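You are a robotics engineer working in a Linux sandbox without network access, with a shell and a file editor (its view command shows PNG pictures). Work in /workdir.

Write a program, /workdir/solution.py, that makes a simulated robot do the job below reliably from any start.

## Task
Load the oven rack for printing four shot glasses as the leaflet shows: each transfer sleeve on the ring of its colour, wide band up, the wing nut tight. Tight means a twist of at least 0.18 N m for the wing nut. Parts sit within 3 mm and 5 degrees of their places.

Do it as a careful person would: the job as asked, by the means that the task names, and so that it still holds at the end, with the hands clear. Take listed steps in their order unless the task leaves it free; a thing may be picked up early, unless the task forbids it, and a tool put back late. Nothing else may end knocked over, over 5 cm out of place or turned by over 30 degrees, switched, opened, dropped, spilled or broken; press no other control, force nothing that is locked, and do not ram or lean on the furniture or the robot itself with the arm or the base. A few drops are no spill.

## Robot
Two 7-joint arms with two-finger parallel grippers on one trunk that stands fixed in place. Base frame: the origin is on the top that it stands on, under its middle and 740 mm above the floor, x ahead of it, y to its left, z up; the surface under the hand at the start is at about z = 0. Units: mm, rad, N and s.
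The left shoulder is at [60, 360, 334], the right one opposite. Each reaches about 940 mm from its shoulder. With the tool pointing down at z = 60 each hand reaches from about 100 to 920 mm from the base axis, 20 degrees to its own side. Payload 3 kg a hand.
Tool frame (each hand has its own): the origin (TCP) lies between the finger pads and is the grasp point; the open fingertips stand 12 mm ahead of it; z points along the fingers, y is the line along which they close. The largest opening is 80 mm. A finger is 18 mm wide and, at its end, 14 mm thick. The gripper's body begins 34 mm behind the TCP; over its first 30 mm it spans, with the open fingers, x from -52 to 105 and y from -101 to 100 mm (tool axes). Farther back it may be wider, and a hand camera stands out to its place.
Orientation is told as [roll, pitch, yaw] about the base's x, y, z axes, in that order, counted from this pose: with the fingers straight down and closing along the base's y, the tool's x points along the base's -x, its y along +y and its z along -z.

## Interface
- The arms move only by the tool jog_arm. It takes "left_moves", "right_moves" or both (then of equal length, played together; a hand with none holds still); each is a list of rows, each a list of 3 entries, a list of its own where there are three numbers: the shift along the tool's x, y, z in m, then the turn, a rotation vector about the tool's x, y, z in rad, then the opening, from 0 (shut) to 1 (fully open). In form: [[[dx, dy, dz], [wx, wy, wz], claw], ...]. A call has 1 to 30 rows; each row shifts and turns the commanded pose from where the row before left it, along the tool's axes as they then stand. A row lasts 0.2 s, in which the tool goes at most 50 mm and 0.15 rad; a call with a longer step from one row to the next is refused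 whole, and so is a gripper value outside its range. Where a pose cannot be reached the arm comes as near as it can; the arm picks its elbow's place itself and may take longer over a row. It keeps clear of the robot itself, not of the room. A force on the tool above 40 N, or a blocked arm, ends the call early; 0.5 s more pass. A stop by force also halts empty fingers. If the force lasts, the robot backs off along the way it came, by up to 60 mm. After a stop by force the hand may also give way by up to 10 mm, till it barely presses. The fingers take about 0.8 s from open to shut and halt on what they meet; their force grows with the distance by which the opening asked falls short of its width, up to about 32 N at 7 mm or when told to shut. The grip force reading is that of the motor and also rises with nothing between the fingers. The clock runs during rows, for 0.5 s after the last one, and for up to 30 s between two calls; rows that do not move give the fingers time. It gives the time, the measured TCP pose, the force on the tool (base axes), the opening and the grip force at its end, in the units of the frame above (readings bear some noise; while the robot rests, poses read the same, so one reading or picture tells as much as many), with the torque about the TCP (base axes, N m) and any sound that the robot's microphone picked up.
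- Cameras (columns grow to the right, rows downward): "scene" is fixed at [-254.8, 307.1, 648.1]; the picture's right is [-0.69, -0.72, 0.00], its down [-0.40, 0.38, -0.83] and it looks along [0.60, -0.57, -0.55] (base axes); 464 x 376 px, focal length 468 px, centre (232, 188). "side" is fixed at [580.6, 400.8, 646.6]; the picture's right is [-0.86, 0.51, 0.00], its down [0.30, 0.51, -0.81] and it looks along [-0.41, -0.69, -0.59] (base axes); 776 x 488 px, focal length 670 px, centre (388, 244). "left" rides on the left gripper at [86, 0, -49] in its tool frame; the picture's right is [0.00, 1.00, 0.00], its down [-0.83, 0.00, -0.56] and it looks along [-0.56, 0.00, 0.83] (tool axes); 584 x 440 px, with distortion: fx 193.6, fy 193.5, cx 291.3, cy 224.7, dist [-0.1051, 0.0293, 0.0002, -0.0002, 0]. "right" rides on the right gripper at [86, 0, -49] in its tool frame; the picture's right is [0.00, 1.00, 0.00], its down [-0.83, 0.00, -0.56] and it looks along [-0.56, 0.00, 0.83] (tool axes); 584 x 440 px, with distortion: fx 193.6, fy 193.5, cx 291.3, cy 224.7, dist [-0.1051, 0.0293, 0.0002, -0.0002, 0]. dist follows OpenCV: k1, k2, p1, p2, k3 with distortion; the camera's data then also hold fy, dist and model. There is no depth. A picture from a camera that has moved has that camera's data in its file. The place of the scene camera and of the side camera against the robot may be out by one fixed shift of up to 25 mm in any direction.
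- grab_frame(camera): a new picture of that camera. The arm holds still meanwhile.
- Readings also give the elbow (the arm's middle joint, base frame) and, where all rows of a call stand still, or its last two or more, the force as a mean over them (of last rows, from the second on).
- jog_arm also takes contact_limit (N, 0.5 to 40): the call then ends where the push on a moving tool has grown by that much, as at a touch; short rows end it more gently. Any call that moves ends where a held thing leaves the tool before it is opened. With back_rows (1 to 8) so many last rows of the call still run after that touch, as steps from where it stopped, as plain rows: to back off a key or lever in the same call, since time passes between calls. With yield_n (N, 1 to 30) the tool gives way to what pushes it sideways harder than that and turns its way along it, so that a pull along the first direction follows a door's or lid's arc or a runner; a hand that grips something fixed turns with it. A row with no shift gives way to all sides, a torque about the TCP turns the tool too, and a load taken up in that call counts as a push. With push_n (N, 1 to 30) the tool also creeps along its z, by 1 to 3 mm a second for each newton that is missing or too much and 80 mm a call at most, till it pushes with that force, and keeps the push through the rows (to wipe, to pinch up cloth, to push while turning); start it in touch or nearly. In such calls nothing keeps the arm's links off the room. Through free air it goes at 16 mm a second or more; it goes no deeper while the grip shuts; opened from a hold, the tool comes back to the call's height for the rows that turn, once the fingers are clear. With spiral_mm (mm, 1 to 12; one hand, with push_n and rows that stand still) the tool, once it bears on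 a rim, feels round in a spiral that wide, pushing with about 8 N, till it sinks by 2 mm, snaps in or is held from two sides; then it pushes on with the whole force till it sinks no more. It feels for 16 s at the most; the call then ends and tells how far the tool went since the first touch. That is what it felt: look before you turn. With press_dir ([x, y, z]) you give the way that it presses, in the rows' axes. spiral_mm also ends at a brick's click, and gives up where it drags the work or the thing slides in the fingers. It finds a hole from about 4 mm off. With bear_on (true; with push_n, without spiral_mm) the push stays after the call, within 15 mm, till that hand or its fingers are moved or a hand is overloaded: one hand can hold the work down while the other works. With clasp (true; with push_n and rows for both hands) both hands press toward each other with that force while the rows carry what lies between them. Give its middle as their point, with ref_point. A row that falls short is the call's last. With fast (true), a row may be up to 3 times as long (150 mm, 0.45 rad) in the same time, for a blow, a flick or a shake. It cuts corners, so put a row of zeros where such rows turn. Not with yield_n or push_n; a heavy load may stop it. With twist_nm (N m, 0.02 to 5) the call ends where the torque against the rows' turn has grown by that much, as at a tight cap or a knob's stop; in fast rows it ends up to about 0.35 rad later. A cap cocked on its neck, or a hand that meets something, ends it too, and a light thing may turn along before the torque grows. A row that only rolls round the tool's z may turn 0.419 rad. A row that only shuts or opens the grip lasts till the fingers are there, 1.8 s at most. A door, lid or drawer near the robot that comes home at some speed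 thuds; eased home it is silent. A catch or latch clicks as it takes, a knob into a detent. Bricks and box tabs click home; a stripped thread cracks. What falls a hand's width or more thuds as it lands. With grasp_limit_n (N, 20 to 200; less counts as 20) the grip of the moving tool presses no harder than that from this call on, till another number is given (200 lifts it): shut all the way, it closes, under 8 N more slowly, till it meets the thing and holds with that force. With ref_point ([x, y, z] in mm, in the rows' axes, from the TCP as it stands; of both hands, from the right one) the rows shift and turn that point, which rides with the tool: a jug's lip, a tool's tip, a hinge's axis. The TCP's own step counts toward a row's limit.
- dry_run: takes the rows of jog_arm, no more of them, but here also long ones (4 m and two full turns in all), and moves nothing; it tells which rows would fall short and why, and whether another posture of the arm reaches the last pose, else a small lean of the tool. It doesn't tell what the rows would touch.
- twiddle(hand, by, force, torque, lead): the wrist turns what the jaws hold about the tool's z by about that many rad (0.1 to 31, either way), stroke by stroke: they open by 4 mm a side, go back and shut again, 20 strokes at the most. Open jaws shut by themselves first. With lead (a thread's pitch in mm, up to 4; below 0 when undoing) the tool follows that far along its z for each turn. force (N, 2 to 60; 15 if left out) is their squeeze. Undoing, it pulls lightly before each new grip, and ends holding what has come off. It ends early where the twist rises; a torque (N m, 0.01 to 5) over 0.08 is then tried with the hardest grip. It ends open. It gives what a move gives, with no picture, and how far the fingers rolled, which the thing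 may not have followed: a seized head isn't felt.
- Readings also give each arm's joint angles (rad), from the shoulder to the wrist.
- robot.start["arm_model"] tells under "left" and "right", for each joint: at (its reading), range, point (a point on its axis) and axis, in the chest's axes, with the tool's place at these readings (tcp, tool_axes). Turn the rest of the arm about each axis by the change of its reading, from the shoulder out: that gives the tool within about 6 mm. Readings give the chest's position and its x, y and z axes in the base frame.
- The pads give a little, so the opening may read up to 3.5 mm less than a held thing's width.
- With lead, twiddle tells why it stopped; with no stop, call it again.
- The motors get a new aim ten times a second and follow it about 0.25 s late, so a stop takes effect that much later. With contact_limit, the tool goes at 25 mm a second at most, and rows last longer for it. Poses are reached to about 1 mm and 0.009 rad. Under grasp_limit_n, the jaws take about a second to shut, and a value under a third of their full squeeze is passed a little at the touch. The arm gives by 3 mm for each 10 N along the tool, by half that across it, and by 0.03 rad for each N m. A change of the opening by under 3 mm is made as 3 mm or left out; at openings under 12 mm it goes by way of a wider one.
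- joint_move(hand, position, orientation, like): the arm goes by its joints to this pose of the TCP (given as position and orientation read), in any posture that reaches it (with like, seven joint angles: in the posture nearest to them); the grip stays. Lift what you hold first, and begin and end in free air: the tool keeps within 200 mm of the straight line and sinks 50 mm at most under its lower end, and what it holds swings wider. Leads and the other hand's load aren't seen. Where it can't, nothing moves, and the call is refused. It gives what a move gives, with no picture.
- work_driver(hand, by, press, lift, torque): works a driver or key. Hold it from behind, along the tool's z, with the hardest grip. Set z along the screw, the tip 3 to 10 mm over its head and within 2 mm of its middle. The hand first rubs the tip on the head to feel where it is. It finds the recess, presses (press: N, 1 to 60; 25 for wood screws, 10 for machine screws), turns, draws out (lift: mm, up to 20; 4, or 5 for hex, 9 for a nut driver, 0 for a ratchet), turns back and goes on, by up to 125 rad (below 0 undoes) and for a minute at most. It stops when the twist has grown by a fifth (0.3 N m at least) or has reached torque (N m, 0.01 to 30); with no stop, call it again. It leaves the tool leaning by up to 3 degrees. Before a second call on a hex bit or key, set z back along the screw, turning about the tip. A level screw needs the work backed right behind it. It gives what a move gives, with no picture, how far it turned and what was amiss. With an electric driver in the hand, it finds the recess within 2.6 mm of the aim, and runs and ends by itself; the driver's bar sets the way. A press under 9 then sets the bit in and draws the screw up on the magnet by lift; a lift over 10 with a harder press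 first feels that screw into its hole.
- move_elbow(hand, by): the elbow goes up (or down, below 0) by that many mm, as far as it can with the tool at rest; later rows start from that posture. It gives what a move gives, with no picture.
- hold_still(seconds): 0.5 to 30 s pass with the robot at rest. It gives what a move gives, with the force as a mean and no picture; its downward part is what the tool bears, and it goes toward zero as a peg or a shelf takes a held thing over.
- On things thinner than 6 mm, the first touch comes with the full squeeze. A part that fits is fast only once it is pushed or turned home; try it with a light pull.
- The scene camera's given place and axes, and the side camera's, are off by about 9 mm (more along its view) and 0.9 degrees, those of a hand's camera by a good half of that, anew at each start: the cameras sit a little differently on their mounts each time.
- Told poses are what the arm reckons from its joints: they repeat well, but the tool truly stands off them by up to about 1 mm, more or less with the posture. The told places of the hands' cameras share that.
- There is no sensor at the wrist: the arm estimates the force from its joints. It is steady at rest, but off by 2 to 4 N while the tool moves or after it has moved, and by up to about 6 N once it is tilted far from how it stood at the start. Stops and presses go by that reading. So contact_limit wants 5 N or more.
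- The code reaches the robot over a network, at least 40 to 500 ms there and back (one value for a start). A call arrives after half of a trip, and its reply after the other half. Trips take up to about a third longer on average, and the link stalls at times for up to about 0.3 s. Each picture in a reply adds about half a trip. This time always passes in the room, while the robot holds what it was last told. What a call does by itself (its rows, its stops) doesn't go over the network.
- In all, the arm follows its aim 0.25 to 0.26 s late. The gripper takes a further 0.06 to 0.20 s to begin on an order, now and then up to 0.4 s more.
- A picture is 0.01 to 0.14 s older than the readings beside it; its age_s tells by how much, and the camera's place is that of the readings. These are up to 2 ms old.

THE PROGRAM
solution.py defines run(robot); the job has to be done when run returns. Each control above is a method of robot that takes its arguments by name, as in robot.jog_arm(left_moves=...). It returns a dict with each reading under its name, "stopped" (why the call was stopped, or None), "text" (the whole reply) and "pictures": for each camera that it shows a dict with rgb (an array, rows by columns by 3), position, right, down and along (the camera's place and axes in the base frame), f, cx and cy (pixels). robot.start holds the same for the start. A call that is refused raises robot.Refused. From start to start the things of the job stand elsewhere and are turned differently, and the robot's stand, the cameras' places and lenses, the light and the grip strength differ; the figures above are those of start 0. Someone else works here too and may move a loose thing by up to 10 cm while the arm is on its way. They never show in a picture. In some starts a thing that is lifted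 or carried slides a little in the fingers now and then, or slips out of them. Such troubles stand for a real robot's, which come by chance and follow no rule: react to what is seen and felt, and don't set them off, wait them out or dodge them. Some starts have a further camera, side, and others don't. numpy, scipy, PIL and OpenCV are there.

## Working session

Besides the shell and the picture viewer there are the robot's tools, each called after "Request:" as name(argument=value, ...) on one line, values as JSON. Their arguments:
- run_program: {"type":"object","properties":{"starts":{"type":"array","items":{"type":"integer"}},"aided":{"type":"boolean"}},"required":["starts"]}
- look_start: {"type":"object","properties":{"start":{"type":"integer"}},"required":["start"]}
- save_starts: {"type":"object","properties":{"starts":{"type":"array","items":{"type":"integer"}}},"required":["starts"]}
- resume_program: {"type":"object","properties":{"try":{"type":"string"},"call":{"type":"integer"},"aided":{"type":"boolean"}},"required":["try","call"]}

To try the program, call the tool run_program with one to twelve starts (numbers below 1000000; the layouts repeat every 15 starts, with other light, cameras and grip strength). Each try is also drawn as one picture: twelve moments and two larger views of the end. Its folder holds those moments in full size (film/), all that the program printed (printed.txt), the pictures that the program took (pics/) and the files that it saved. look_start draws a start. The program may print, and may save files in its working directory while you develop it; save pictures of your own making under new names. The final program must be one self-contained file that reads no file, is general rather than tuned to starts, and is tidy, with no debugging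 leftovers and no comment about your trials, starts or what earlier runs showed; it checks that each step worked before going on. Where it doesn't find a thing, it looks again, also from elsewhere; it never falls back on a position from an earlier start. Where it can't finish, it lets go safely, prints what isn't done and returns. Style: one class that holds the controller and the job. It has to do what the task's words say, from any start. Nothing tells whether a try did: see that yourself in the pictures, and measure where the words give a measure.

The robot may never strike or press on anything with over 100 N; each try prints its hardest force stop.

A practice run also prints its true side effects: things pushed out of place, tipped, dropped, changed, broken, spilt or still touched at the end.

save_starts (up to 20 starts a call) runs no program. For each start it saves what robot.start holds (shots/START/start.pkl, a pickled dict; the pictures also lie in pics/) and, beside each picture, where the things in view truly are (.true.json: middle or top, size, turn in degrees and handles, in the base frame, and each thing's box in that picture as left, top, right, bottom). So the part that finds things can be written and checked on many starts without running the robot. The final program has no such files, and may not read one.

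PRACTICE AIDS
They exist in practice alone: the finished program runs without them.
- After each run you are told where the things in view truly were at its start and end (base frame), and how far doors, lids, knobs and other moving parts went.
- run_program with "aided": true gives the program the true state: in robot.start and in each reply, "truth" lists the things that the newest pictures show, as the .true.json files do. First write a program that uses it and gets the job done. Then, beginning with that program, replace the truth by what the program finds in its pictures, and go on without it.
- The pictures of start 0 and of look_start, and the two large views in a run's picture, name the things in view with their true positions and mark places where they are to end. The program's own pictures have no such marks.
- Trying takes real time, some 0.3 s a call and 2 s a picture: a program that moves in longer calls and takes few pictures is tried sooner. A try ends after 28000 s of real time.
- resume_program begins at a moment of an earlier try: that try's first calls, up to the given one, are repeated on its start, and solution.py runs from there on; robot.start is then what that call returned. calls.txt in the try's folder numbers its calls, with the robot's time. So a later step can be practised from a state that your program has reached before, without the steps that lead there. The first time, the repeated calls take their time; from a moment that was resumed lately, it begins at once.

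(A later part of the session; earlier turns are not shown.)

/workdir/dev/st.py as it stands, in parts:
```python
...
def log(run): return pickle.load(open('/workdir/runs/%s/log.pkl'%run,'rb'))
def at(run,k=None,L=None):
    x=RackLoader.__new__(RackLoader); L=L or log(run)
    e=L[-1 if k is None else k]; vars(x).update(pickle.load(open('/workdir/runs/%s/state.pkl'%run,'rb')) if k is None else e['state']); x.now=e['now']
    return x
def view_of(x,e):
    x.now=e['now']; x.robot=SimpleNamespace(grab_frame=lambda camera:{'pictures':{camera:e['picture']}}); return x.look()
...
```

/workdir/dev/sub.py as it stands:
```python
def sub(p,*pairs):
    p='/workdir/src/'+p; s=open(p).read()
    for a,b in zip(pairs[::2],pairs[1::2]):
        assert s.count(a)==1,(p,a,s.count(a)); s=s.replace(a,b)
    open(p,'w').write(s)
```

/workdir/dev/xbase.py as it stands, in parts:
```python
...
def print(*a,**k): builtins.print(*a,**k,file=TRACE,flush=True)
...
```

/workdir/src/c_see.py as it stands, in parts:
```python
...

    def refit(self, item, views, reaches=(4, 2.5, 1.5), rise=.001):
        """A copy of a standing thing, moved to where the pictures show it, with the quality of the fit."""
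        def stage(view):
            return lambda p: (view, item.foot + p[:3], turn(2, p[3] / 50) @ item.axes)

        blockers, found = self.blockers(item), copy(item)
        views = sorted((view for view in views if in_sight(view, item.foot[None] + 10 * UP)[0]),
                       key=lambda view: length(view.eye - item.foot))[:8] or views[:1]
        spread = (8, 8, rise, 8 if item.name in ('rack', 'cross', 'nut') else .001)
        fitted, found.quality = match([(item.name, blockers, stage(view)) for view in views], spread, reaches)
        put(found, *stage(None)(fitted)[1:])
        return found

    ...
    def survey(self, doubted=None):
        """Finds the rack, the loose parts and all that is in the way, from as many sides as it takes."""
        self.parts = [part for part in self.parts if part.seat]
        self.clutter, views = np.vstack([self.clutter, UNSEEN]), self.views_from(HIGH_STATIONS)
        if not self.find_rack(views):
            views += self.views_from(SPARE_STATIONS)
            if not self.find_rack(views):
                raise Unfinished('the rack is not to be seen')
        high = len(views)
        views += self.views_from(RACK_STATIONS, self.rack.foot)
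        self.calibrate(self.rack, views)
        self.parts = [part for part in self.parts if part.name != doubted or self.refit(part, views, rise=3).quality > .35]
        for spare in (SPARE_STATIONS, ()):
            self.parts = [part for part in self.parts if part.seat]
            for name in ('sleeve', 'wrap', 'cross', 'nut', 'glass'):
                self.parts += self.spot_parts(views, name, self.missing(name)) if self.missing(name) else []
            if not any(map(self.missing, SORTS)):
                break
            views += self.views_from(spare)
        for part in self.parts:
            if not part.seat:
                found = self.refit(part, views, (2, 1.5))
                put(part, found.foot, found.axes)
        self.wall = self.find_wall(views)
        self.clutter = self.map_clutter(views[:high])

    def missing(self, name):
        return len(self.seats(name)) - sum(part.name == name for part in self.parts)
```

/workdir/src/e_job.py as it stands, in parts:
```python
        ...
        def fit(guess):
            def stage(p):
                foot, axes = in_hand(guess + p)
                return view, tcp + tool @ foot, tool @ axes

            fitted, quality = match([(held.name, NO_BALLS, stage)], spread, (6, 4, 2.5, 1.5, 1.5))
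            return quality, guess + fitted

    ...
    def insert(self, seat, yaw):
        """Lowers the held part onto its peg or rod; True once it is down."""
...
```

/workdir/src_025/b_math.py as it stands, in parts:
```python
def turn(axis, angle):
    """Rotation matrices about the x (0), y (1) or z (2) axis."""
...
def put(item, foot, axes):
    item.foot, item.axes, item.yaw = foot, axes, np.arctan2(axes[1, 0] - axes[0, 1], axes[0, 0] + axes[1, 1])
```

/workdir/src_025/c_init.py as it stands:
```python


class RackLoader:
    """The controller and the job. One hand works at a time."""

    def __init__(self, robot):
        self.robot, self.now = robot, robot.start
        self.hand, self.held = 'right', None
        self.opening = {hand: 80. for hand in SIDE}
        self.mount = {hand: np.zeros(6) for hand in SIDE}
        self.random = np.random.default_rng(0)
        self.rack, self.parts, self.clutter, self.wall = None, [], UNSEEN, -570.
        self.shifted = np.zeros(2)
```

```bash
cd /workdir; cat src/e_job.py src/f_tail.py
```

```text
    # ---- handling one part ----

    def carry_to(self, foot, yaw, **options):
        """Moves the hand straight so that its part stands upright at a place; False if it does not get there."""
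        axes = turn(2, yaw) @ self.held.axes.T
        tcp = foot - axes @ self.held.foot
        return self.line(tcp, axes, **options) and length(self.pose()[0] - tcp) < 4

    def held_pose(self):
        tcp, axes = self.pose()
        return tcp + axes @ self.held.foot, axes @ self.held.axes

    def hangs(self):
        """Whether the fingers still have their part."""
        return abs(self.reading('width') - SORTS[self.held.name].width) < 3.5 and self.reading('finger_force') > 1.2

    def measure_held(self, view):
        """Finds how the part sits in the fingers; gives the quality of the fit."""
        held, (tcp, tool), view = self.held, self.pose(), copy(view)
        up, view.load = held.axes[:, 2], NO_BALLS
        frame = np.stack([np.cross((0, 1, 0), up), (0, 1, 0), up], 1)
        spread = (2, 1, 1, .5, 1.5, 2 if held.name in ('cross', 'nut') else .001)

        def in_hand(p):
            spin = Rotation.from_rotvec(frame @ p[3:] / 50).as_matrix()
            return PADS + spin @ (held.foot - PADS) + frame @ p[:3], spin @ held.axes

        def fit(guess):
            def stage(p):
                foot, axes = in_hand(guess + p)
                return view, tcp + tool @ foot, tool @ axes

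            fitted, quality = match([(held.name, NO_BALLS, stage)], spread, (6, 4, 2.5, 1.5, 1.5))
            return quality, guess + fitted

        quality, change = fit(np.zeros(6))
        if quality < .55:
            slid = max((fit(np.array([0, 0, drop, 0, tilt, 0.])) for drop in range(5, -21, -5) for tilt in (-12, -6, 0, 6, 12)),
                       key=lambda found: found[0] - .004 * length(found[1]))
            if slid[0] > quality + .08:
                quality, change = fit(slid[1])
        if quality > .33:
            held.foot, held.axes = in_hand(change)
        return quality, change

    def sight(self, part):
        """Looks whether a loose part is still about where it was, and takes over its place."""
        found = self.refit(part, [self.look()], (6, 4, 2.5, 1.5))
        if found.quality > .35:
            put(part, found.foot, found.axes)
        return found.quality > .35

    def fetch(self, part, hold):
        """Takes a part from the table; True once it hangs in the fingers at the hover."""
        sort, way, axes = SORTS[part.name], hold.pick, attitude(hold.pick.yaw, hold.pitch)
        if not self.travel(way.q):
            return False
        self.grip(sort.opening)
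        grasp = thing(part.name, PADS - (sort.hold * UP + hold.side * sort.aside * axes[:, 1]) @ axes)
        grasp.axes, start = axes.T @ part.axes, part.yaw

        def reach(height, **options):
            tool = turn(2, part.yaw) @ grasp.axes.T
            tcp = part.foot + height * UP - tool @ grasp.foot
            return self.line(tcp, tool, **options) and length(self.pose()[0] - tcp) < 4

        there = self.sight(part) and reach(25) and self.sight(part) and reach(22) and reach(0, contact_limit=7)
        self.held = grasp
        if there:
            self.grip(sort.squeeze)
            there = self.hangs()
        if not there:
            self.grip(sort.opening)
        foot = self.held_pose()[0]
        self.carry_to(np.array([*foot[:2], max(foot[2], 25)]), part.yaw, step=8.)
        self.carry_to(way.hover, start)
        if there and self.hangs():
            self.parts = [other for other in self.parts if other is not part]
            self.measure_held(self.look())
            return True
        self.held = None
        return False

    def aim(self, seat):
        """Measures the rack and the held part in one picture; gives the place for the part's foot."""
        view = self.look()
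        self.measure_held(view)
        rack = self.refit(self.rack, [view], (6, 4, 2.5, 1.5), rise=1)
        if rack.quality < .4:
            return None
        self.move_rack(rack)
        return self.goal(self.held.name, seat).foot

    def insert(self, seat, yaw):
        """Lowers the held part onto its peg or rod; True once it is down."""
        sort = SORTS[self.held.name]
        for attempt in range(4):
            for _ in range(4):
                foot = self.aim(seat)
                if foot is None or not self.hangs():
                    return False
                above = foot + (sort.entry + 7 - sort.seat) * UP
                now, axes = self.held_pose()
                if length((now - above) * (1, 1, .1)) < .5 and length(axes[:2, 2]) < .02:
                    break
                self.carry_to(above, yaw)
            down = foot + (sort.release - sort.seat) * UP
            if sort.snug or attempt and not sort.squeeze:
                self.carry_to(above - 5.5 * UP, yaw, step=3.)
                self.jog([(np.zeros(3), np.zeros(3))] * 3, push_n=8, spiral_mm=3, press_dir=(-UP @ self.pose()[1]).tolist())
            else:
                self.carry_to(down - 1.5 * UP, yaw, contact_limit=6)
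            if self.held_pose()[0][2] < down[2] + 2.5:
                return True
            self.carry_to(above, yaw, step=8.)
        return False

    def stand(self, foot, yaw):
        """Lowers the held part onto the table; True once it is down."""
        self.measure_held(self.look())
        self.carry_to(foot + 25 * UP, yaw)
        self.carry_to(foot - UP, yaw, contact_limit=6)
        return self.held_pose()[0][2] < 5

    def deliver(self, part, goal, way, yaw):
        """Takes the held part to a place, lets go of it there and draws back; True if it is seen there."""
        sort = SORTS[part.name]
        if not (self.travel(way.q) and self.hangs()):
            return False
        down = self.insert(goal.seat, yaw) if goal.seat else self.stand(goal.foot, yaw)
        foot = self.held_pose()[0]
        if down:
            self.grip(sort.opening)
        self.carry_to(np.array([*foot[:2], max(foot[2], min(foot[2] + 25, way.hover[2]), bool(goal.seat) * (sort.entry + 8))]), yaw)
        self.carry_to(way.hover, yaw)
        if not down:
            return False
        self.held, part.seat = None, goal.seat
        put(part, np.array([*foot[:2], goal.foot[2]]), turn(2, yaw))
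        self.parts.append(part)
        return self.refit(part, [self.look()]).quality > .3

    def transfer(self, part, goal, hold):
        """Takes a part to a place on the rack or on the table, else back; True if it is seen at the goal."""
        yaw, source = hold.place.yaw + part.yaw - hold.pick.yaw, copy(part)
        if part.name == 'cross':
            yaw = yaw - fold(yaw - goal.yaw, np.pi / 2)
        if self.fetch(part, hold) and self.deliver(part, goal, hold.place, yaw):
            return True
        if self.held and self.hangs():
            self.deliver(part, source, hold.pick, source.yaw)
        if self.held and self.hangs():
            raise Unfinished(f'a {part.name} could not be put down')
        self.held = None
        self.grip(SORTS[part.name].opening)
        return False

    def relay(self, part, goal, least):
        """A free spot from where a part can be taken in a better hold, and the hold to get it there; or None."""
        spots = table_points(0, 10).reshape(-1, 3)
        spots = spots[(abs(length((spots - SHOULDER)[:, :2]) - 330) < 90) & (self.off_rack(spots) > 45) & (spots[:, 0] > 150)]
        room = self.room_gap(np.hstack([spots + 40 * UP, np.zeros((len(spots), 1))])[:, None], self.posts(part))
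        for spot in spots[np.argsort(-room)][:12:2]:
            stop = thing(part.name, spot, np.arctan2(*(spot - SHOULDER)[1::-1]))
            first = self.plan_transfer(part, stop)
            if first and first.ease > least:
                second = self.plan_transfer(stop, goal, part)
                if second and second.ease > least:
                    return stop, first
        return None

    def shift_rack(self, to):
        """Lifts the rack a little by its rod and stands it at a place close by; True if it is seen afterwards."""
        best = (.15,)
        posts = self.posts()
        posts = posts[length(posts[:, :2] - self.rack.foot[:2]) > 8]
        for pitch in np.radians([34, 26, 42, 50]):
            axes = attitude(YAWS, pitch)
            pads = np.array([(*self.rack.foot[:2], 150), (*self.rack.foot[:2], ROD_HOLD), (*to, ROD_HOLD), (*to, 150)])
            ease, q = self.postures(pads - apply(axes, PADS)[:, None], axes, 30, posts)
            best = max(best, (ease.max(), axes[ease.argmax()], q[ease.argmax()]), key=lambda option: option[0])
        if len(best) == 1 or not self.travel(best[2]):
            return True
        self.grip(30)
        if not self.sight_rack():
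            return False
        start, there, lead = self.rack.foot, np.array([*to, 0.]), ROD_HOLD * UP - best[1] @ PADS
        if self.line(start + lead + 30 * UP, best[1]) and self.line(start + lead, best[1], contact_limit=7):
            self.grip(0, grasp_limit_n=20)
            if self.grip(0, grasp_limit_n=200) > 4:
                self.line(start + lead + 7 * UP, step=3.)
                self.line(there + lead + 7 * UP, step=4.)
                self.line(there + lead - UP, step=2.)
            self.grip(30)
        foot = (self.pose()[0] - lead) * (1, 1, 0)
        self.line(foot + lead + 45 * UP, best[1])
        self.shifted = self.shifted + (foot - start)[:2]
        self.move_rack(thing('rack', foot, self.rack.yaw))
        return self.sight_rack()

    def sight_rack(self):
        rack = self.refit(self.rack, [self.look()], (8, 6, 4, 2.5, 1.5))
        if rack.quality > .4:
            self.move_rack(rack)
        return rack.quality > .4

    # ---- the wing nut ----

    def plan_turning(self, nut):
        """The yaw and posture above the nut from which the hand, pointing down, can roll by half a turn."""
        points = np.tile(nut.foot + np.outer([75, 16, 8], UP), (len(YAWS), 1, 1))
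        posts = self.posts(nut)
        ease, q = self.postures(points, attitude(YAWS, 0), 56, posts[length(posts[:, :2] - nut.foot[:2]) > 8], np.pi + .1)
        return SimpleNamespace(ease=ease.max(), q=q[ease.argmax()], yaw=YAWS[ease.argmax()])

    def sight_nut(self, way, height):
        """The nut on its rod, from three pictures over half a turn of the hand above it."""
        if not self.travel(way.q):
            raise Unfinished('the hand has no way to the wing nut')
        views = [self.look()]
        for _ in range(2):
            self.roll(np.pi / 2)
            views.append(self.look())
        if not self.find_rack(views):
            raise Unfinished('the rack is not to be seen from above the wing nut')
        self.parts = [part for part in self.parts if part.name != 'nut']
        nut = max((self.refit(thing('nut', self.on_rack(0, 0, height), yaw, seat='rod'), views, rise=3) for yaw in YAWS[:24:3]),
                  key=lambda found: found.quality)
        self.parts.append(nut)
        return nut

    def run_down(self, tcp, spare):
        """Turns the nut by half turns until it holds the twist. spare: the roll that is left for the first stroke."""
        for _ in range(30):
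            if self.grip(0) < 10:
                break
            spare -= self.roll(spare, .13, twist_nm=.3)
            if self.now['stopped']:
                spare -= self.roll(min(spare, .1), .05)
            loaded = self.reading('wrist_torque')[2]
            self.grip(56)
            if loaded - self.reading('wrist_torque')[2] > TIGHT:
                return True
            if spare < .1:
                spare -= self.roll(-np.pi)
                self.line(tcp, attitude(self.reading('orientation')[2], 0))
        self.grip(56)
        return False

    def tighten(self):
        """Tightens the wing nut with the left hand, which has the room to roll above it."""
        if not self.travel(AWAY):
            raise Unfinished('the right arm cannot make room at the wing nut')
        self.hand = 'left'
        way = self.plan_turning(next(part for part in self.parts if part.name == 'nut'))
        if way.ease <= 0:
            raise Unfinished('the hand has no room to turn the wing nut')
        self.grip(56)
        nut = self.sight_nut(way, SORTS['nut'].seat)
        for _ in range(3):
            spare = (nut.yaw - way.yaw) % np.pi
            self.roll(-spare)
            tcp, axes = self.on_rack(0, 0, NUT_SEAT + 15.5), attitude(way.yaw + spare - np.pi, 0)
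            tight = self.line(tcp + 32 * UP, axes) and self.line(tcp, axes, contact_limit=7) and self.run_down(tcp, spare)
            self.line(self.pose()[0] + 65 * UP)
            nut = self.sight_nut(way, NUT_SEAT)
            if tight and nut.quality > .4 and nut.foot[2] < NUT_SEAT + 3.5:
                return
        raise Unfinished('the wing nut is not tight')

    # ---- the job ----

    def seats(self, name):
        """The places of a sort on the rack, the nearest to the arm first."""
        if name in ('cross', 'nut'):
            return ['rod']
        return sorted(PEGS, key=lambda colour: length((self.on_rack(*PEGS[colour], 0) - SHOULDER)[:2]))

    def goal(self, name, seat):
        return thing(name, self.on_rack(*PEGS.get(seat, (0, 0)), SORTS[name].seat),
                     self.rack.yaw + np.pi / 4 * (name == 'cross'), seat=seat)

    def load_next(self, name, seats):
        """Loads whichever part of a sort is handiest for one of the open seats; False if things are not as thought."""
        loose = sorted((part for part in self.parts if part.name == name and not part.seat),
                       key=lambda part: -length((part.foot - SHOULDER)[:2]))
        pairs = [(part, self.goal(name, seat)) for seat in seats for part in loose if part.colour in (False, seat)]
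        if not pairs:
            raise Unfinished(f'a {name} is not to be seen')
        options = []
        for part, goal in pairs if name == 'sleeve' else pairs[:len(loose)]:
            hold = self.plan_transfer(part, goal)
            options.append((hold.ease if hold else -1, part, goal, hold))
            if options[-1][0] > .5:
                break
        ease, part, goal, hold = max(options, key=lambda option: option[0])
        goal, hold = ease < .25 and self.relay(part, goal, max(ease + .15, 0)) or (goal, hold)
        if not hold:
            raise Unfinished(f'the hand has no way to take a {name} to the rack')
        return self.transfer(part, goal, hold)

    def load_all(self, name):
        """One step of the leaflet."""
        to = self.plan_rack_shift() if name != 'nut' else None
        if to is not None and not self.shift_rack(to):
            self.survey()
        for _ in range(14):
            taken = [part.seat for part in self.parts if part.name == name]
            seats = [seat for seat in self.seats(name) if seat not in taken]
            if not seats:
                return
            if not self.load_next(name, seats):
                self.survey(name)
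        raise Unfinished(f'not every {name} would go on the rack')

    def withdraw(self):
        """Stands down whatever is still held and takes the hand out of the way."""
        if self.held and self.hangs():
            self.line(self.pose()[0] - self.held_pose()[0][2] * UP, contact_limit=6)
            self.grip(SORTS[self.held.name].opening)
        self.held, tcp = None, self.pose()[0]
        self.line(np.array([*tcp[:2], max(tcp[2], 180)]), contact_limit=15)
        self.travel(PARKED)

    def run(self):
        steps = [f'put on every {name}' for name in SORTS] + ['tighten the wing nut']
        try:
            for hand in SIDE:
                self.hand = hand
                self.line(np.array([*self.pose()[0][:2], max(self.pose()[0][2], 380)]))
            self.travel(PARKED)
            self.hand = 'right'
            self.survey()
            for name in SORTS:
                self.load_all(name)
                steps.pop(0)
            self.tighten()
            print('The rack is loaded and the wing nut is tight.')
        except (Unfinished, self.robot.Refused) as reason:
            print(f'Stopped: {reason}. Not done: {", ".join(steps)}.')
        self.withdraw()


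def run(robot):
    RackLoader(robot).run()
```

```bash
cd /workdir; cat dev/hook.py dev/build.py dev/tr.py dev/sec.sh dev/st.py; ls runs/026_start13 runs/026_start13/film
```

```text
# ---------- development hook ----------
import pickle, time, builtins, traceback, copy as _copy
np.set_printoptions(precision=2, suppress=True, linewidth=240)
_T = open('trace.txt', 'w')
def say(*a): builtins.print(*a, file=_T, flush=True)
def _brief(o):
    if isinstance(o, SimpleNamespace):
        if hasattr(o, 'rgb'): return 'view'
        if hasattr(o, 'name'): return '<%s%s %s y%.0f%s%s%s>' % (o.name, ':' + o.colour if getattr(o, 'colour', 0) else '', o.foot, np.degrees(o.yaw), ' tilt%.1f' % np.degrees(np.arccos(min(o.axes[2, 2], 1))) if o.axes[2, 2] < .99999 else '', ' q%.2f' % o.quality if hasattr(o, 'quality') else '', ' @' + o.seat if o.seat else '')
        return '{' + ' '.join('%s=%s' % (k, _brief(v)) for k, v in vars(o).items() if k not in ('q',)) + '}'
    if isinstance(o, (list, tuple)): return '[' + ' '.join(map(_brief, o)) + ']' if len(o) < 6 else '[%d]' % len(o)
    if isinstance(o, np.ndarray): return str(o) if o.size < 10 and o.ndim < 2 else 'arr%s' % (o.shape,)
    if isinstance(o, (float, np.floating)): return '%.2f' % o
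    return str(o)
class Rec:
    def __init__(s, r): s.r = r; s.Refused = r.Refused; s.start = r.start; s.n = 0; s.log = []; s.last = 'right'; s.seen = {}; s.truth = []; s.sounds = []
    def __getattr__(s, name):
        def f(**k):
            try: o = getattr(s.r, name)(**k)
            except s.r.Refused as e:
                say('      REFUSED', name, k.get('position'), str(e)[:160]); raise
            s.n += 1
            if name == 'grab_frame':
                c = s.ctl; s.truth = o.get('truth') or []
                s.log.append(dict(n=s.n, picture=o['pictures'][k['camera']], now={a: b for a, b in c.now.items() if a != 'pictures'}, truth=s.truth, stack=list(STACK),
                                  state=_copy.deepcopy({a: b for a, b in vars(c).items() if a not in ('robot', 'now')})))
                say('      #%d pic [%d]' % (s.n, len(s.log) - 1))
                for t in s.truth:
                    old = s.seen.setdefault(t['name'], [])
                    if not any(length(np.subtract(t['centre'], p[0])) < 1.8 and abs(t['tilt'] - p[1]) < 2 for p in old):
                        if len(s.log) > 8: say('        TRUTH', t['name'], t['centre'], 'yaw', t['yaw'], 'tilt', t['tilt'], t['foot_top_z'])
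                        old.append((t['centre'], t['tilt']))
            else:
                if name == 'dry_run': say('      dry', o.get('text')); return o
                h = k.get('hand') or ('left' if 'left_moves' in k else 'right' if 'right_moves' in k else s.last); s.last = h
                ex = {a: b for a, b in k.items() if a not in ('left_moves', 'right_moves', 'hand', 'position', 'orientation', 'like')}
                more = {a: b for a, b in o.items() if not a.startswith(('left', 'right', 'chest', 'stop')) and a not in ('t', 'stopped', 'text', 'pictures', 'truth')}
                say('      #%d %s %s t%.0f' % (s.n, name[:5], h[0], o['t']), o[h + '_position'], np.degrees(o[h + '_orientation']).round().astype(int).tolist(), 'F', o[h + '_force'], 'Tz', o[h + '_wrist_torque'][2], 'w', o[h + '_width'], o[h + '_finger_force'],
                    *(['q', np.round(o[h + '_joint angles'], 1).tolist()] if 'like' in k else []), ex or '', ('STOP ' + str(o['stopped'])[:150]) if o['stopped'] else '', more or '')
            return o
        return f
STACK = []
def _wrap(name, fn):
    def g(self, *a, **k):
        if name in LOUD: say('%s> %s %s' % (' ' * len(STACK), name, ' '.join(map(_brief, a))))
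        STACK.append(name); t = time.time()
        try: r = fn(self, *a, **k)
        finally: STACK.pop()
        if not (name == 'refit' and ('survey' in STACK or 'unchanged' in STACK)): say('%s< %s %s = %s%s' % (' ' * len(STACK), name, '' if name in LOUD else ' '.join(map(_brief, a)), _brief(r), ' (%.0fs)' % (time.time() - t) if time.time() - t > 3 else ''))
        return r
    return g
MUTE = set('reading other_arm load roll pose joints jog line grip on_rack posts room_gap arm_ease postures strokes travel_ease route swing travel look blockers off_rack missing seats move_rack goal run tool_for stroke_points carry_to hangs held_pose'.split())
LOUD = set('withdraw survey transfer fetch insert deliver tighten shift_rack relay set_down inspect'.split())
for _n, _f in list(vars(RackLoader).items()):
    if callable(_f) and not _n.startswith('_') and _n not in MUTE: setattr(RackLoader, _n, _wrap(_n, _f))
RESUME = None
def run(robot):
    rec = Rec(robot); x = rec.ctl = RackLoader(rec); t = time.time()
    try:
        if RESUME:
            import base64; vars(x).update(pickle.loads(base64.b64decode(RESUME[0]))); rec.n = RESUME[1]; exec(RESUME[2], globals(), dict(x=x, rec=rec))
        else: x.run()
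    except Exception: say(traceback.format_exc()); raise
    finally:
        say('END real %.0f s, robot %.0f s, %d calls, %d pics' % (time.time() - t, x.now['t'], rec.n, len(rec.log)))
        pickle.dump(rec.log, open('log.pkl', 'wb')); pickle.dump({a: b for a, b in vars(x).items() if a not in ('robot', 'now')}, open('state.pkl', 'wb'))
import sys
R=lambda f:open('/workdir/src/'+f).read()
def source(): return ''.join(map(R,['a_head.py','b_math.py','b_see.py','c_init.py','d_move.py','c_see.py','e_job.py','f_tail.py']))
if __name__=='__main__':
    s=source()
    if 'final' not in sys.argv: s+=open('/workdir/dev/hook.py').read()
    if 'resume' in sys.argv:
        import pickle,base64,re
        run,n,code=sys.argv[2],int(sys.argv[3]),open(sys.argv[4]).read()
        L=pickle.load(open('/workdir/runs/%s/log.pkl'%run,'rb')); e=[e for e in L if e['n']<=n][-1]
        T=open('/workdir/runs/%s/trace.txt'%run).read(); extra=0
        print('state of call',e['n'],e['stack'],'-> resume at call',n+extra)
        s=s.replace('RESUME = None','RESUME = %r'%((base64.b64encode(pickle.dumps(e['state'])),n+extra,code),))
    if 'exp' in sys.argv:
        import pickle,base64
        s=s.replace('RESUME = None','RESUME = %r'%((base64.b64encode(pickle.dumps({})),0,open(sys.argv[2]).read()),))
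    compile(s,'solution.py','exec'); open('/workdir/solution.py','w').write(s); print(len(s.split('\n')),'lines')
import sys,re
# compact view of a trace: tr.py run [from-call] [to-call] [all]
f=sys.argv[1]; a=int(sys.argv[2]) if len(sys.argv)>2 else 0; b=int(sys.argv[3]) if len(sys.argv)>3 else 9999; full='all' in sys.argv
n=0
for l in open('/workdir/runs/%s/trace.txt'%f):
    m=re.match(r'\s*#(\d+)',l)
    if m: n=int(m.group(1))
    if not a<=n<=b: continue
    if not full:
        if m and 'STOP' not in l: continue
        if re.match(r'\s*(< (sight|aim|release|transfer|load_next|plan_transfer)|> (fetch|release|insert))',l) and 'False' not in l and 'None' not in l.split('=')[-1][:6]: continue
        if 'load_next' in l or 'TRUTH' in l and 'box' in l: continue
    l=re.sub(r'\s+',' ',l).replace('[ ','[').replace(' ]',']').replace('stopped in row','row').replace('the force on the tool changed by as much as was','contact').replace('[view] [6 4 2.50 1.50] ','')
    if 'refit' in l and not full: l=re.sub(r'< refit <.*?> .*?=','refit',l)
    print(l[:170])
# sec.sh RUN from-pattern [grep -v pattern]
sed -n "/$2/,\$p" /workdir/runs/$1/trace.txt | grep -v "pic \[${3:+\\|$3}" | sed 's/  */ /g; s/\[ /[/g; s/ \]/]/g; s/, /,/g; s/stopped in row/row/; s/jog_a //; s/.press_dir.*\]} /}/' | cut -c1-${W:-150}
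import sys,pickle,time; sys.path.insert(0,'/workdir/dev')
import build; exec(build.source())
np.set_printoptions(precision=2,suppress=True,linewidth=220)
def log(run): return pickle.load(open('/workdir/runs/%s/log.pkl'%run,'rb'))
def at(run,k=None,L=None):
    x=RackLoader.__new__(RackLoader); L=L or log(run)
    e=L[-1 if k is None else k]; vars(x).update(pickle.load(open('/workdir/runs/%s/state.pkl'%run,'rb')) if k is None else e['state']); x.now=e['now']
    return x
def view_of(x,e):
    x.now=e['now']; x.robot=SimpleNamespace(grab_frame=lambda camera:{'pictures':{camera:e['picture']}}); return x.look()
def drawmap(x,out,s=1.1):
    im=np.full((int(800*s),int(860*s),3),255,np.uint8); P=lambda p:(int((80-p[1])*s),int((760-p[0])*s))
    for p in sorted(x.posts(),key=lambda p:p[3]):
        c=cv2.applyColorMap(np.uint8([[min(p[3],255)]]),cv2.COLORMAP_JET)[0,0]; cv2.circle(im,P(p),int(p[2]*s),tuple(map(int,c)),-1)
    for v in range(0,800,100): cv2.putText(im,str(v),P((v,75)),0,.4,(0,0,0)); cv2.putText(im,str(-v),P((-20,-v)),0,.4,(0,0,0))
    cv2.line(im,P((0,x.wall)),P((760,x.wall)),(0,0,0)); 
    for p in x.parts: cv2.putText(im,p.name,P(p.foot),0,.4,(0,0,0))
    cv2.imwrite(out,im)
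runs/026_start13:
calls.txt
film
film.png
log.pkl
pics
printed.txt
solution.py
state.pkl
trace.txt

runs/026_start13/film:
00_0s.png
01_53s.png
02_89s.png
03_125s.png
04_206s.png
05_288s.png
06_397s.png
07_546s.png
08_806s.png
09_971s.png
10_1139s.png
11_1301s.png
```

```bash
cd /workdir; python dev/tr.py 026_start13 370 520 | head -90
```

```text
 TRUTH hold-down cross [420.0, -214.0, 152.0] yaw -88.0 tilt 1 [143.0, 161.0] 
 < measure_held view = [0.67 [-0.23 -0.07 -6.95 0.02 -1.18 4.99]] 
 < fetch = True (7s) 
 > deliver <cross [419.45 -215.04 -0.] y41 q0.84> <cross [280.91 -386.12 88.54] y37 @rod> {yaw=5.63 ease=1.37 hover=[312.58 -410.55 148.]} 2.22 
 REFUSED joint_move [452.39607321276566, -77.0303030854067, 237.5692244739801] it found no way there; nothing moved 
 #377 joint r t546 [314.5, -412.7, 167.9] [0, 34, -38] F [1.7, 1.7, 1.3] Tz 0.07 w 0.0 18.0 q [-1.6, -0.7, 1.3, 2.7, 0.7, 1.5, -0.3] STOP stopped (right hand): the held t
 < deliver = False (4s) 
 < transfer = False (11s) 
 > survey cross 
 TRUTH hold-down cross [375.0, -433.0, 15.0] yaw 9.0 tilt 6 [0.0, 29.0] 
 TRUTH wing nut [438.0, -402.0, 11.0] yaw 64.0 tilt 0 [0.0, 22.0] 
 < views_from [8] = [8] (8s) 
 < calibrate <rack [280.91 -386.12 0.54] y-8 q0.83> [8] = True 
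 < find_rack [8] = True 
 < views_from [[30 -40 260 -45 40] [90 0 250 0 52] [10 0 230 0 30] [30 50 260 55 40]] [280.94 -385.87 0.54] = [view view view] 
 < calibrate <rack [280.94 -385.87 0.54] y-7 q0.83> [11] = True 
 < spot_parts [11] cross 1 = [<cross [375.93 -434.23 0.] y55 q0.58>] 
 < spot_parts [11] nut 1 = [<nut [439.19 -401.23 0.] y65 q0.63>] 
 < find_wall [11] = -680.50 
 < map_clutter [8] = arr(437, 4) (12s) 
 < survey = None (27s) 
 > transfer <cross [376.11 -434.01 0.] y54 q0.58> <cross [280.79 -385.94 88.54] y38 @rod> {pitch=0.59 side=0 ease=0.73 worth=0.73 pick={yaw=6.19 ease=0.73 hover=[415.93 -
 refit <cross [375.45 -432.4 0.] y53 q0.59> 
 refit <cross [377.24 -432.23 0.] y52 q0.41> 
 #407 jog_a r t597 [380.3, -432.5, 23.6] [0, 34, -8] F [0.7, 0.1, 3.5] Tz 0.14 w 40.0 0.5 {'contact_limit': 7} STOP row 2 (right hand): contact asked; the commanded pose 
 < fetch = False (9s) 
 < transfer = False (9s) 
 > survey cross 
 < views_from [8] = [8] (8s) 
 < calibrate <rack [280.79 -385.94 0.54] y-7 q0.83> [8] = True 
 < find_rack [8] = True 
 < views_from [[30 -40 260 -45 40] [90 0 250 0 52] [10 0 230 0 30] [30 50 260 55 40]] [281.09 -385.76 0.54] = [view view view] (3s) 
 < calibrate <rack [281.09 -385.76 0.54] y-7 q0.83> [11] = True 
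 < spot_parts [11] cross 1 = [<cross [375.74 -434.2 0.] y55 q0.59>] 
 < spot_parts [11] nut 1 = [<nut [439.27 -401.07 0.] y65 q0.63>] 
 < find_wall [11] = -680.50 
 < map_clutter [8] = arr(451, 4) (12s) 
 < survey = None (27s) 
 > transfer <cross [375.87 -434.05 0.] y54 q0.59> <cross [280.81 -385.84 88.54] y38 @rod> {pitch=0.59 side=0 ease=0.72 worth=0.72 pick={yaw=6.19 ease=0.72 hover=[415.69 -
 refit <cross [375.43 -432.61 0.] y53 q0.59> 
 refit <cross [377.29 -432.03 0.] y52 q0.43> 
 #440 jog_a r t651 [380.5, -432.3, 23.6] [0, 34, -8] F [1.2, -0.4, 3.6] Tz 0.17 w 40.0 0.0 {'contact_limit': 7} STOP row 2 (right hand): contact asked; the commanded pose
 < fetch = False (9s) 
 < transfer = False (9s) 
 > survey cross 
 < views_from [8] = [8] (7s) 
 < calibrate <rack [280.81 -385.84 0.54] y-7 q0.83> [8] = True 
 < find_rack [8] = True 
 < views_from [[30 -40 260 -45 40] [90 0 250 0 52] [10 0 230 0 30] [30 50 260 55 40]] [281.03 -385.89 0.54] = [view view view] 
 < calibrate <rack [281.03 -385.89 0.54] y-7 q0.83> [11] = True 
 < spot_parts [11] cross 1 = [<cross [375.95 -433.79 0.] y54 q0.58>] 
 < spot_parts [11] nut 1 = [<nut [439.28 -400.91 0.] y64 q0.60>] 
 < find_wall [11] = -680.50 
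 < map_clutter [8] = arr(423, 4) (12s) 
 < survey = None (27s) 
 > transfer <cross [376.15 -433.39 0.] y54 q0.58> <cross [280.87 -385.86 88.54] y38 @rod> {pitch=0.59 side=0 ease=0.73 worth=0.73 pick={yaw=6.18 ease=0.73 hover=[415.92 -
 refit <cross [375.41 -432.61 0.] y53 q0.59> 
 refit <cross [377.51 -432.24 0.] y53 q0.40> 
 #473 jog_a r t706 [380.5, -432.5, 23.4] [0, 34, -7] F [1.3, 0.4, 2.3] Tz 0.03 w 40.0 0.3 {'contact_limit': 7} STOP row 2 (right hand): contact asked; the commanded pose 
 < fetch = False (8s) 
 < transfer = False (8s) 
 > survey cross 
 < views_from [8] = [8] (7s) 
 < calibrate <rack [280.87 -385.86 0.54] y-7 q0.83> [8] = True 
 < find_rack [8] = True 
 < views_from [[30 -40 260 -45 40] [90 0 250 0 52] [10 0 230 0 30] [30 50 260 55 40]] [280.89 -385.92 0.54] = [view view view] 
 < calibrate <rack [280.89 -385.92 0.54] y-7 q0.83> [11] = True 
 < spot_parts [11] cross 1 = [<cross [375.98 -433.82 0.] y54 q0.55>] 
 < spot_parts [11] nut 1 = [<nut [439.08 -401.06 0.] y64 q0.62>] 
 < find_wall [11] = -680.50 
 < map_clutter [8] = arr(435, 4) (11s) 
 < survey = None (26s) 
 > transfer <cross [375.96 -433.86 0.] y54 q0.55> <cross [280.73 -385.96 88.54] y38 @rod> {pitch=0.59 side=0 ease=0.73 worth=0.73 pick={yaw=6.18 ease=0.73 hover=[415.77 -
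 refit <cross [375.65 -432.54 0.] y53 q0.61> 
 refit <cross [378.65 -433.55 0.] y52 q0.45> 
 #506 jog_a r t759 [382.4, -433.4, 23.4] [0, 34, -8] F [1.0, -0.1, 2.5] Tz 0.25 w 40.0 0.2 {'contact_limit': 7} STOP row 2 (right hand): contact asked; the commanded pose
 < fetch = False (9s) 
 < transfer = False (9s) 
 > survey cross 
```

```bash
cd /workdir; cat > tmp/ed1.py <<'EOF'
import sys; sys.path.insert(0,'dev')
from sub import sub
sub('c_see.py',
'''    def refit(self, item, views, reaches=(4, 2.5, 1.5), rise=.001):
        """A copy of a standing thing, moved to where the pictures show it, with the quality of the fit."""
        def stage(view):
            return lambda p: (view, item.foot + p[:3], turn(2, p[3] / 50) @ item.axes)
''',
'''    def refit(self, item, views, reaches=(4, 2.5, 1.5), rise=.001, tilt=.001):
        """A copy of a thing, moved to where the pictures show it, with the quality of the fit."""
        def stage(view):
            return lambda p: (view, item.foot + p[:3], Rotation.from_rotvec(p[3:] / 50).as_matrix() @ item.axes)
''',
'''spread = (8, 8, rise, 8 if''','''spread = (8, 8, rise, tilt, tilt, 8 if''',
'''                found = self.refit(part, views, (2, 1.5))
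                put(part, found.foot, found.axes)
''','''                found = self.refit(part, views, (2, 1.5))
                propped = self.refit(part, views, (8, 6, 4, 2.5, 1.5), rise=8, tilt=8)
                if propped.quality > found.quality + .12 and propped.foot[2] > 2:
                    found = propped
                put(part, found.foot, found.axes)
''')
EOF
python tmp/ed1.py; cat dev/sub.py; cat > tmp/t1.py <<'EOF'
exec(open('/workdir/dev/st.py').read())
run='026_start13'; L=log(run)
ks=[k for k,e in enumerate(L) if 378<=e['n']<=402 and 'survey' in e['stack']]
x=at(run,ks[-1]+1,L); views=[view_of(x,L[k]) for k in ks]
print(len(views))
for p in x.parts:
    if not p.seat:
        for kw in (dict(reaches=(2,1.5)),dict(reaches=(8,6,4,2.5,1.5),rise=8,tilt=8)):
            f=x.refit(p,views,**kw); print(p.name,f.foot,np.degrees(f.yaw),np.degrees(np.arccos(f.axes[2,2])),f.quality)
ks=[k for k,e in enumerate(L) if e['n']<=30 and 'survey' in e['stack']]
x=at(run,ks[-1]+1,L); views=[view_of(x,L[k]) for k in ks]
for p in x.parts:
    if not p.seat:
        t=time.time(); print(p.name,end=' ')
        for kw in (dict(reaches=(2,1.5)),dict(reaches=(8,6,4,2.5,1.5),rise=8,tilt=8)):
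            f=x.refit(p,views,**kw); print(f.foot,'%.1f %.2f'%(np.degrees(np.arccos(min(1,f.axes[2,2]))),f.quality),end=' | ')
        print('%.1f'%(time.time()-t))
EOF
python tmp/t1.py
```

```text
def sub(p,*pairs):
    p='/workdir/src/'+p; s=open(p).read()
    for a,b in zip(pairs[::2],pairs[1::2]):
        assert s.count(a)==1,(p,a,s.count(a)); s=s.replace(a,b)
    open(p,'w').write(s)
11
cross [ 376.16 -433.69    0.  ] 54.241882183497815 1.2074182697257333e-06 0.5413111718260333
cross [ 374.68 -432.5     7.34] 53.941522695668795 5.854744480663203 0.7637930521034553
nut [ 439.21 -401.26    0.  ] 64.92272936789729 0.0 0.6306473710413959
nut [ 438.89 -400.93    0.79] 65.11356678323126 0.9301028091612702 0.6373442000843161
sleeve [ 443.7  -629.76   -0.  ] 0.0 0.65 | [ 444.79 -631.87   -0.14] 1.2 0.65 | 0.1
sleeve [ 363.18 -598.73   -0.  ] 0.0 0.63 | [ 362.81 -599.59   -1.07] 0.7 0.65 | 0.1
sleeve [  91.47 -479.47    0.  ] 0.0 0.63 | [  92.4  -478.84   -0.19] 1.7 0.74 | 0.1
sleeve [ 258.91 -604.35   -0.  ] 0.0 0.64 | [ 258.98 -602.3     0.24] 1.3 0.68 | 0.1
wrap [ 161.96 -161.45   -0.  ] 0.0 0.74 | [ 161.66 -161.22    0.02] 0.5 0.74 | 0.1
wrap [ 219.4  -257.34   -0.  ] 0.0 0.64 | [ 219.19 -257.31   -0.32] 0.2 0.65 | 0.1
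wrap [ 293.95 -145.25   -0.  ] 0.0 0.64 | [ 293.91 -146.39    2.02] 0.9 0.58 | 0.1
wrap [ 298.21 -251.46    0.  ] 0.0 0.61 | [ 298.32 -251.38    0.09] 0.2 0.61 | 0.1
cross [ 419.78 -214.85   -0.  ] 0.0 0.85 | [ 419.81 -214.81   -0.24] 1.1 0.85 | 0.1
nut [ 426.95 -392.5    -0.  ] 0.0 0.61 | [ 427.38 -392.5    -0.56] 0.7 0.62 | 0.1
glass [ 290.83 -525.43    0.  ] 0.0 0.73 | [ 290.86 -526.59    0.63] 1.6 0.80 | 0.1
glass [ 229.25 -532.28    0.  ] 0.0 0.70 | [ 229.01 -533.21    0.32] 1.1 0.73 | 0.1
glass [ 439.14 -469.42    0.  ] 0.0 0.68 | [ 440.38 -470.78    0.32] 1.8 0.72 | 0.1
glass [ 420.37 -524.91    0.  ] 0.0 0.67 | [ 421.6  -527.      0.05] 2.3 0.77 | 0.1
```

```bash
cd /workdir; grep -n "twist_nm\|TRUTH.*\(nut\|rack\)" runs/026_start1/trace.txt | tail -42 | sed 's/  */ /g; s/stopped in row/row/; s/F \[.*\] Tz/Tz/; s/(left hand): //' | cut -c1-150; echo; grep -n -A2 "twist_nm" runs/026_start3/trace.txt | tail -14 | sed 's/  */ /g; s/stopped in row/row/; s/F \[.*\] Tz/Tz/; s/(left hand): //' | cut -c1-150
```

```text
954: #493 jog_a l t778 [291.2, -397.5, 119.5] [0, 0, 122] Tz 0.14 w 16.8 31.2 {'twist_nm': 0.28} STOP row 2 the torque grew by the amount asked; the c
957: #496 jog_a l t782 [291.1, -397.4, 119.4] [0, 0, 120] Tz 0.17 w 16.8 30.8 {'twist_nm': 0.28} STOP row 2 the torque grew by the amount asked; the c
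960: #499 jog_a l t786 [291.1, -397.4, 119.3] [0, 0, 119] Tz -0.15 w 16.8 30.9 {'twist_nm': 0.28} STOP row 2 the torque grew by the amount asked; the 
963: #502 jog_a l t790 [291.1, -397.4, 119.3] [0, 0, 118] Tz -0.07 w 16.8 30.4 {'twist_nm': 0.28} STOP row 2 the torque grew by the amount asked; the 
966: #505 jog_a l t794 [291.1, -397.4, 119.2] [0, 0, 116] Tz 0.01 w 16.8 31.1 {'twist_nm': 0.28} STOP row 2 the torque grew by the amount asked; the c
969: #508 jog_a l t798 [291.1, -397.4, 119.1] [0, 0, 114] Tz 0.2 w 16.8 31.0 {'twist_nm': 0.28} STOP row 2 the torque grew by the amount asked; the co
972: #511 jog_a l t802 [291.0, -397.3, 119.0] [0, 0, 113] Tz -0.05 w 16.8 31.5 {'twist_nm': 0.28} STOP row 2 the torque grew by the amount asked; the 
975: #514 jog_a l t806 [290.9, -397.2, 118.8] [0, 0, 113] Tz 0.01 w 16.8 31.1 {'twist_nm': 0.28} STOP row 2 the torque grew by the amount asked; the c
978: #517 jog_a l t810 [290.9, -397.3, 118.7] [0, 0, 112] Tz 0.0 w 16.8 30.9 {'twist_nm': 0.28} STOP row 2 the torque grew by the amount asked; the co
981: #520 jog_a l t814 [291.0, -397.4, 118.7] [0, 0, 111] Tz 0.08 w 16.8 30.8 {'twist_nm': 0.28} STOP row 2 the torque grew by the amount asked; the c
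984: #523 jog_a l t818 [291.0, -397.4, 118.6] [0, 0, 111] Tz 0.06 w 16.8 30.9 {'twist_nm': 0.28} STOP row 2 the torque grew by the amount asked; the c
987: #526 jog_a l t822 [291.0, -397.4, 118.6] [0, 0, 110] Tz 0.05 w 16.8 30.9 {'twist_nm': 0.28} STOP row 2 the torque grew by the amount asked; the c
990: #529 jog_a l t826 [291.0, -397.4, 118.5] [0, 0, 110] Tz -0.04 w 16.8 31.0 {'twist_nm': 0.28} STOP row 2 the torque grew by the amount asked; the 
993: #532 jog_a l t829 [291.0, -397.5, 118.4] [0, 0, 111] Tz 0.06 w 16.8 31.1 {'twist_nm': 0.28} STOP row 2 the torque grew by the amount asked; the c
996: #535 jog_a l t833 [291.0, -397.7, 118.3] [0, 0, 109] Tz -0.12 w 16.8 31.5 {'twist_nm': 0.28} STOP row 2 the torque grew by the amount asked; the 
999: #538 jog_a l t837 [291.0, -397.6, 118.2] [0, 0, 109] Tz 0.02 w 16.8 31.1 {'twist_nm': 0.28} STOP row 2 the torque grew by the amount asked; the c
1002: #541 jog_a l t841 [291.0, -397.6, 118.1] [0, 0, 108] Tz 0.12 w 16.8 31.2 {'twist_nm': 0.28} STOP row 2 the torque grew by the amount asked; the 
1005: #544 jog_a l t845 [291.0, -397.6, 118.0] [0, 0, 107] Tz -0.23 w 17.2 30.7 {'twist_nm': 0.28} STOP row 2 the torque grew by the amount asked; the
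1031: #558 jog_a l t867 [291.0, -397.5, 119.7] [0, 1, 106] Tz 0.15 w 17.2 30.8 {'twist_nm': 0.28} STOP row 6 the torque grew by the amount asked; the 
1034: #561 jog_a l t871 [291.0, -397.4, 119.7] [0, 1, 105] Tz 0.08 w 17.2 30.8 {'twist_nm': 0.28} STOP row 2 the torque grew by the amount asked; the 
1037: #564 jog_a l t875 [291.0, -397.4, 119.6] [0, 0, 105] Tz 0.23 w 16.8 31.2 {'twist_nm': 0.28} STOP row 2 the torque grew by the amount asked; the 
1040: #567 jog_a l t879 [291.0, -397.4, 119.6] [0, 0, 105] Tz -0.13 w 16.8 30.3 {'twist_nm': 0.28} STOP row 2 the torque grew by the amount asked; the
1043: #570 jog_a l t884 [290.9, -397.3, 119.6] [0, 0, 105] Tz 0.03 w 16.8 31.5 {'twist_nm': 0.28} STOP row 2 the torque grew by the amount asked; the 
1046: #573 jog_a l t887 [291.0, -397.3, 119.5] [0, 0, 104] Tz 0.04 w 16.8 30.5 {'twist_nm': 0.28} STOP row 2 the torque grew by the amount asked; the 
1049: #576 jog_a l t891 [291.0, -397.4, 119.4] [0, 0, 104] Tz 0.37 w 17.2 31.2 {'twist_nm': 0.28} STOP row 2 the torque grew by the amount asked; the 
1052: #579 jog_a l t895 [291.1, -397.4, 119.3] [0, 0, 103] Tz 0.04 w 17.2 30.7 {'twist_nm': 0.28} STOP row 2 the torque grew by the amount asked; the 
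1055: #582 jog_a l t899 [291.5, -397.8, 119.2] [0, 0, 103] Tz -0.13 w 16.8 31.5 {'twist_nm': 0.28} STOP row 2 the torque grew by the amount asked; the
1058: #585 jog_a l t903 [291.5, -397.7, 119.2] [0, 0, 102] Tz 0.08 w 16.8 30.4 {'twist_nm': 0.28} STOP row 2 the torque grew by the amount asked; the 
1061: #588 jog_a l t907 [291.4, -397.5, 119.1] [0, 0, 101] Tz -0.01 w 16.8 30.9 {'twist_nm': 0.28} STOP row 2 the torque grew by the amount asked; the
1064: #591 jog_a l t911 [291.5, -397.5, 119.0] [0, 0, 101] Tz 0.12 w 16.8 30.8 {'twist_nm': 0.28} STOP row 2 the torque grew by the amount asked; the 
1067: #594 jog_a l t915 [291.5, -397.5, 119.0] [0, 0, 101] Tz 0.02 w 17.2 30.9 {'twist_nm': 0.28} STOP row 2 the torque grew by the amount asked; the 
1070: #597 jog_a l t919 [291.5, -397.5, 118.9] [0, 0, 100] Tz 0.13 w 17.2 31.1 {'twist_nm': 0.28} STOP row 2 the torque grew by the amount asked; the 
1073: #600 jog_a l t922 [291.6, -397.4, 118.8] [0, 0, 100] Tz -0.02 w 16.8 31.5 {'twist_nm': 0.28} STOP row 1 the torque grew by the amount asked; the
1076: #603 jog_a l t926 [291.6, -397.4, 118.7] [0, 0, 99] Tz 0.28 w 17.2 30.4 {'twist_nm': 0.28} STOP row 1 the torque grew by the amount asked; the c
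1079: #606 jog_a l t930 [291.6, -397.3, 118.5] [0, 0, 99] Tz 0.01 w 17.2 30.9 {'twist_nm': 0.28} STOP row 1 the torque grew by the amount asked; the c
1084: #611 jog_a l t938 [291.1, -397.1, 119.8] [0, 0, -81] Tz 0.0 w 16.8 30.6 {'twist_nm': 0.28} STOP row 2 the torque grew by the amount asked; the c
1087: #614 jog_a l t942 [291.4, -397.3, 119.7] [0, 0, -83] Tz 0.14 w 16.8 31.2 {'twist_nm': 0.28} STOP row 2 the torque grew by the amount asked; the 
1090: #617 jog_a l t946 [291.5, -396.9, 119.6] [0, 0, -83] Tz -0.19 w 16.8 31.3 {'twist_nm': 0.28} STOP row 2 the torque grew by the amount asked; the
1093: #620 jog_a l t950 [291.6, -396.8, 119.5] [0, 0, -84] Tz 0.07 w 16.8 31.0 {'twist_nm': 0.28} STOP row 2 the torque grew by the amount asked; the 
1096: #623 jog_a l t953 [291.7, -397.0, 119.5] [0, 0, -85] Tz 0.11 w 16.8 30.7 {'twist_nm': 0.28} STOP row 2 the torque grew by the amount asked; the 
1099: #626 jog_a l t957 [291.8, -397.0, 119.4] [0, 0, -86] Tz 0.19 w 16.8 31.0 {'twist_nm': 0.28} STOP row 2 the torque grew by the amount asked; the 
1102: #629 jog_a l t961 [292.1, -397.5, 119.3] [0, 0, -87] Tz 0.09 w 16.8 31.2 {'twist_nm': 0.28} STOP row 2 the torque grew by the amount asked; the 

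1019- #522 jog_a l t741 [281.1, -385.7, 119.5] [0, 0, -110] Tz 0.07 w 55.7 0.1 
1020- #523 jog_a l t742 [281.1, -385.7, 119.4] [0, 0, -110] Tz 0.13 w 16.8 21.0 
1021: #524 jog_a l t743 [281.3, -385.2, 119.4] [0, 0, -116] Tz 0.22 w 17.1 21.1 {'twist_nm': 0.28} STOP row 3 the torque grew by the amount asked; the
1022- #525 jog_a l t744 [281.3, -385.2, 119.3] [0, 0, -116] Tz 0.07 w 56.0 0.0 
1023- #526 jog_a l t746 [281.3, -385.2, 119.3] [0, 0, -115] Tz 0.14 w 17.1 20.8 
1024: #527 jog_a l t746 [281.3, -385.2, 119.3] [0, 0, -116] Tz 0.23 w 17.1 21.1 {'twist_nm': 0.28} STOP row 2 the torque grew by the amount asked; the
1025- #528 jog_a l t748 [281.3, -385.2, 119.2] [0, 0, -116] Tz 0.08 w 56.0 0.0 
1026- #529 jog_a l t749 [281.3, -385.2, 119.1] [0, 0, -116] Tz 0.13 w 17.1 21.4 
1027: #530 jog_a l t750 [281.1, -385.4, 119.1] [0, 0, -117] Tz 0.21 w 16.8 21.1 {'twist_nm': 0.28} STOP row 2 the torque grew by the amount asked; the
1028- #531 jog_a l t751 [281.3, -385.2, 118.6] [0, 0, -117] Tz 0.0 w 56.0 0.1 
1029- #532 jog_a l t752 [281.3, -385.2, 118.5] [0, 0, -117] Tz 0.03 w 16.8 21.1 
1030: #533 jog_a l t753 [281.5, -384.8, 118.5] [0, 0, -120] Tz 0.36 w 17.1 21.5 {'twist_nm': 0.28} STOP row 2 the torque grew by the amount asked; the
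1031- #534 jog_a l t754 [281.5, -384.8, 118.4] [0, 0, -120] Tz 0.05 w 56.3 0.1 
1032- < run_down [ 281.1 -385.36 120.27] 1.50 = True (163s)
```

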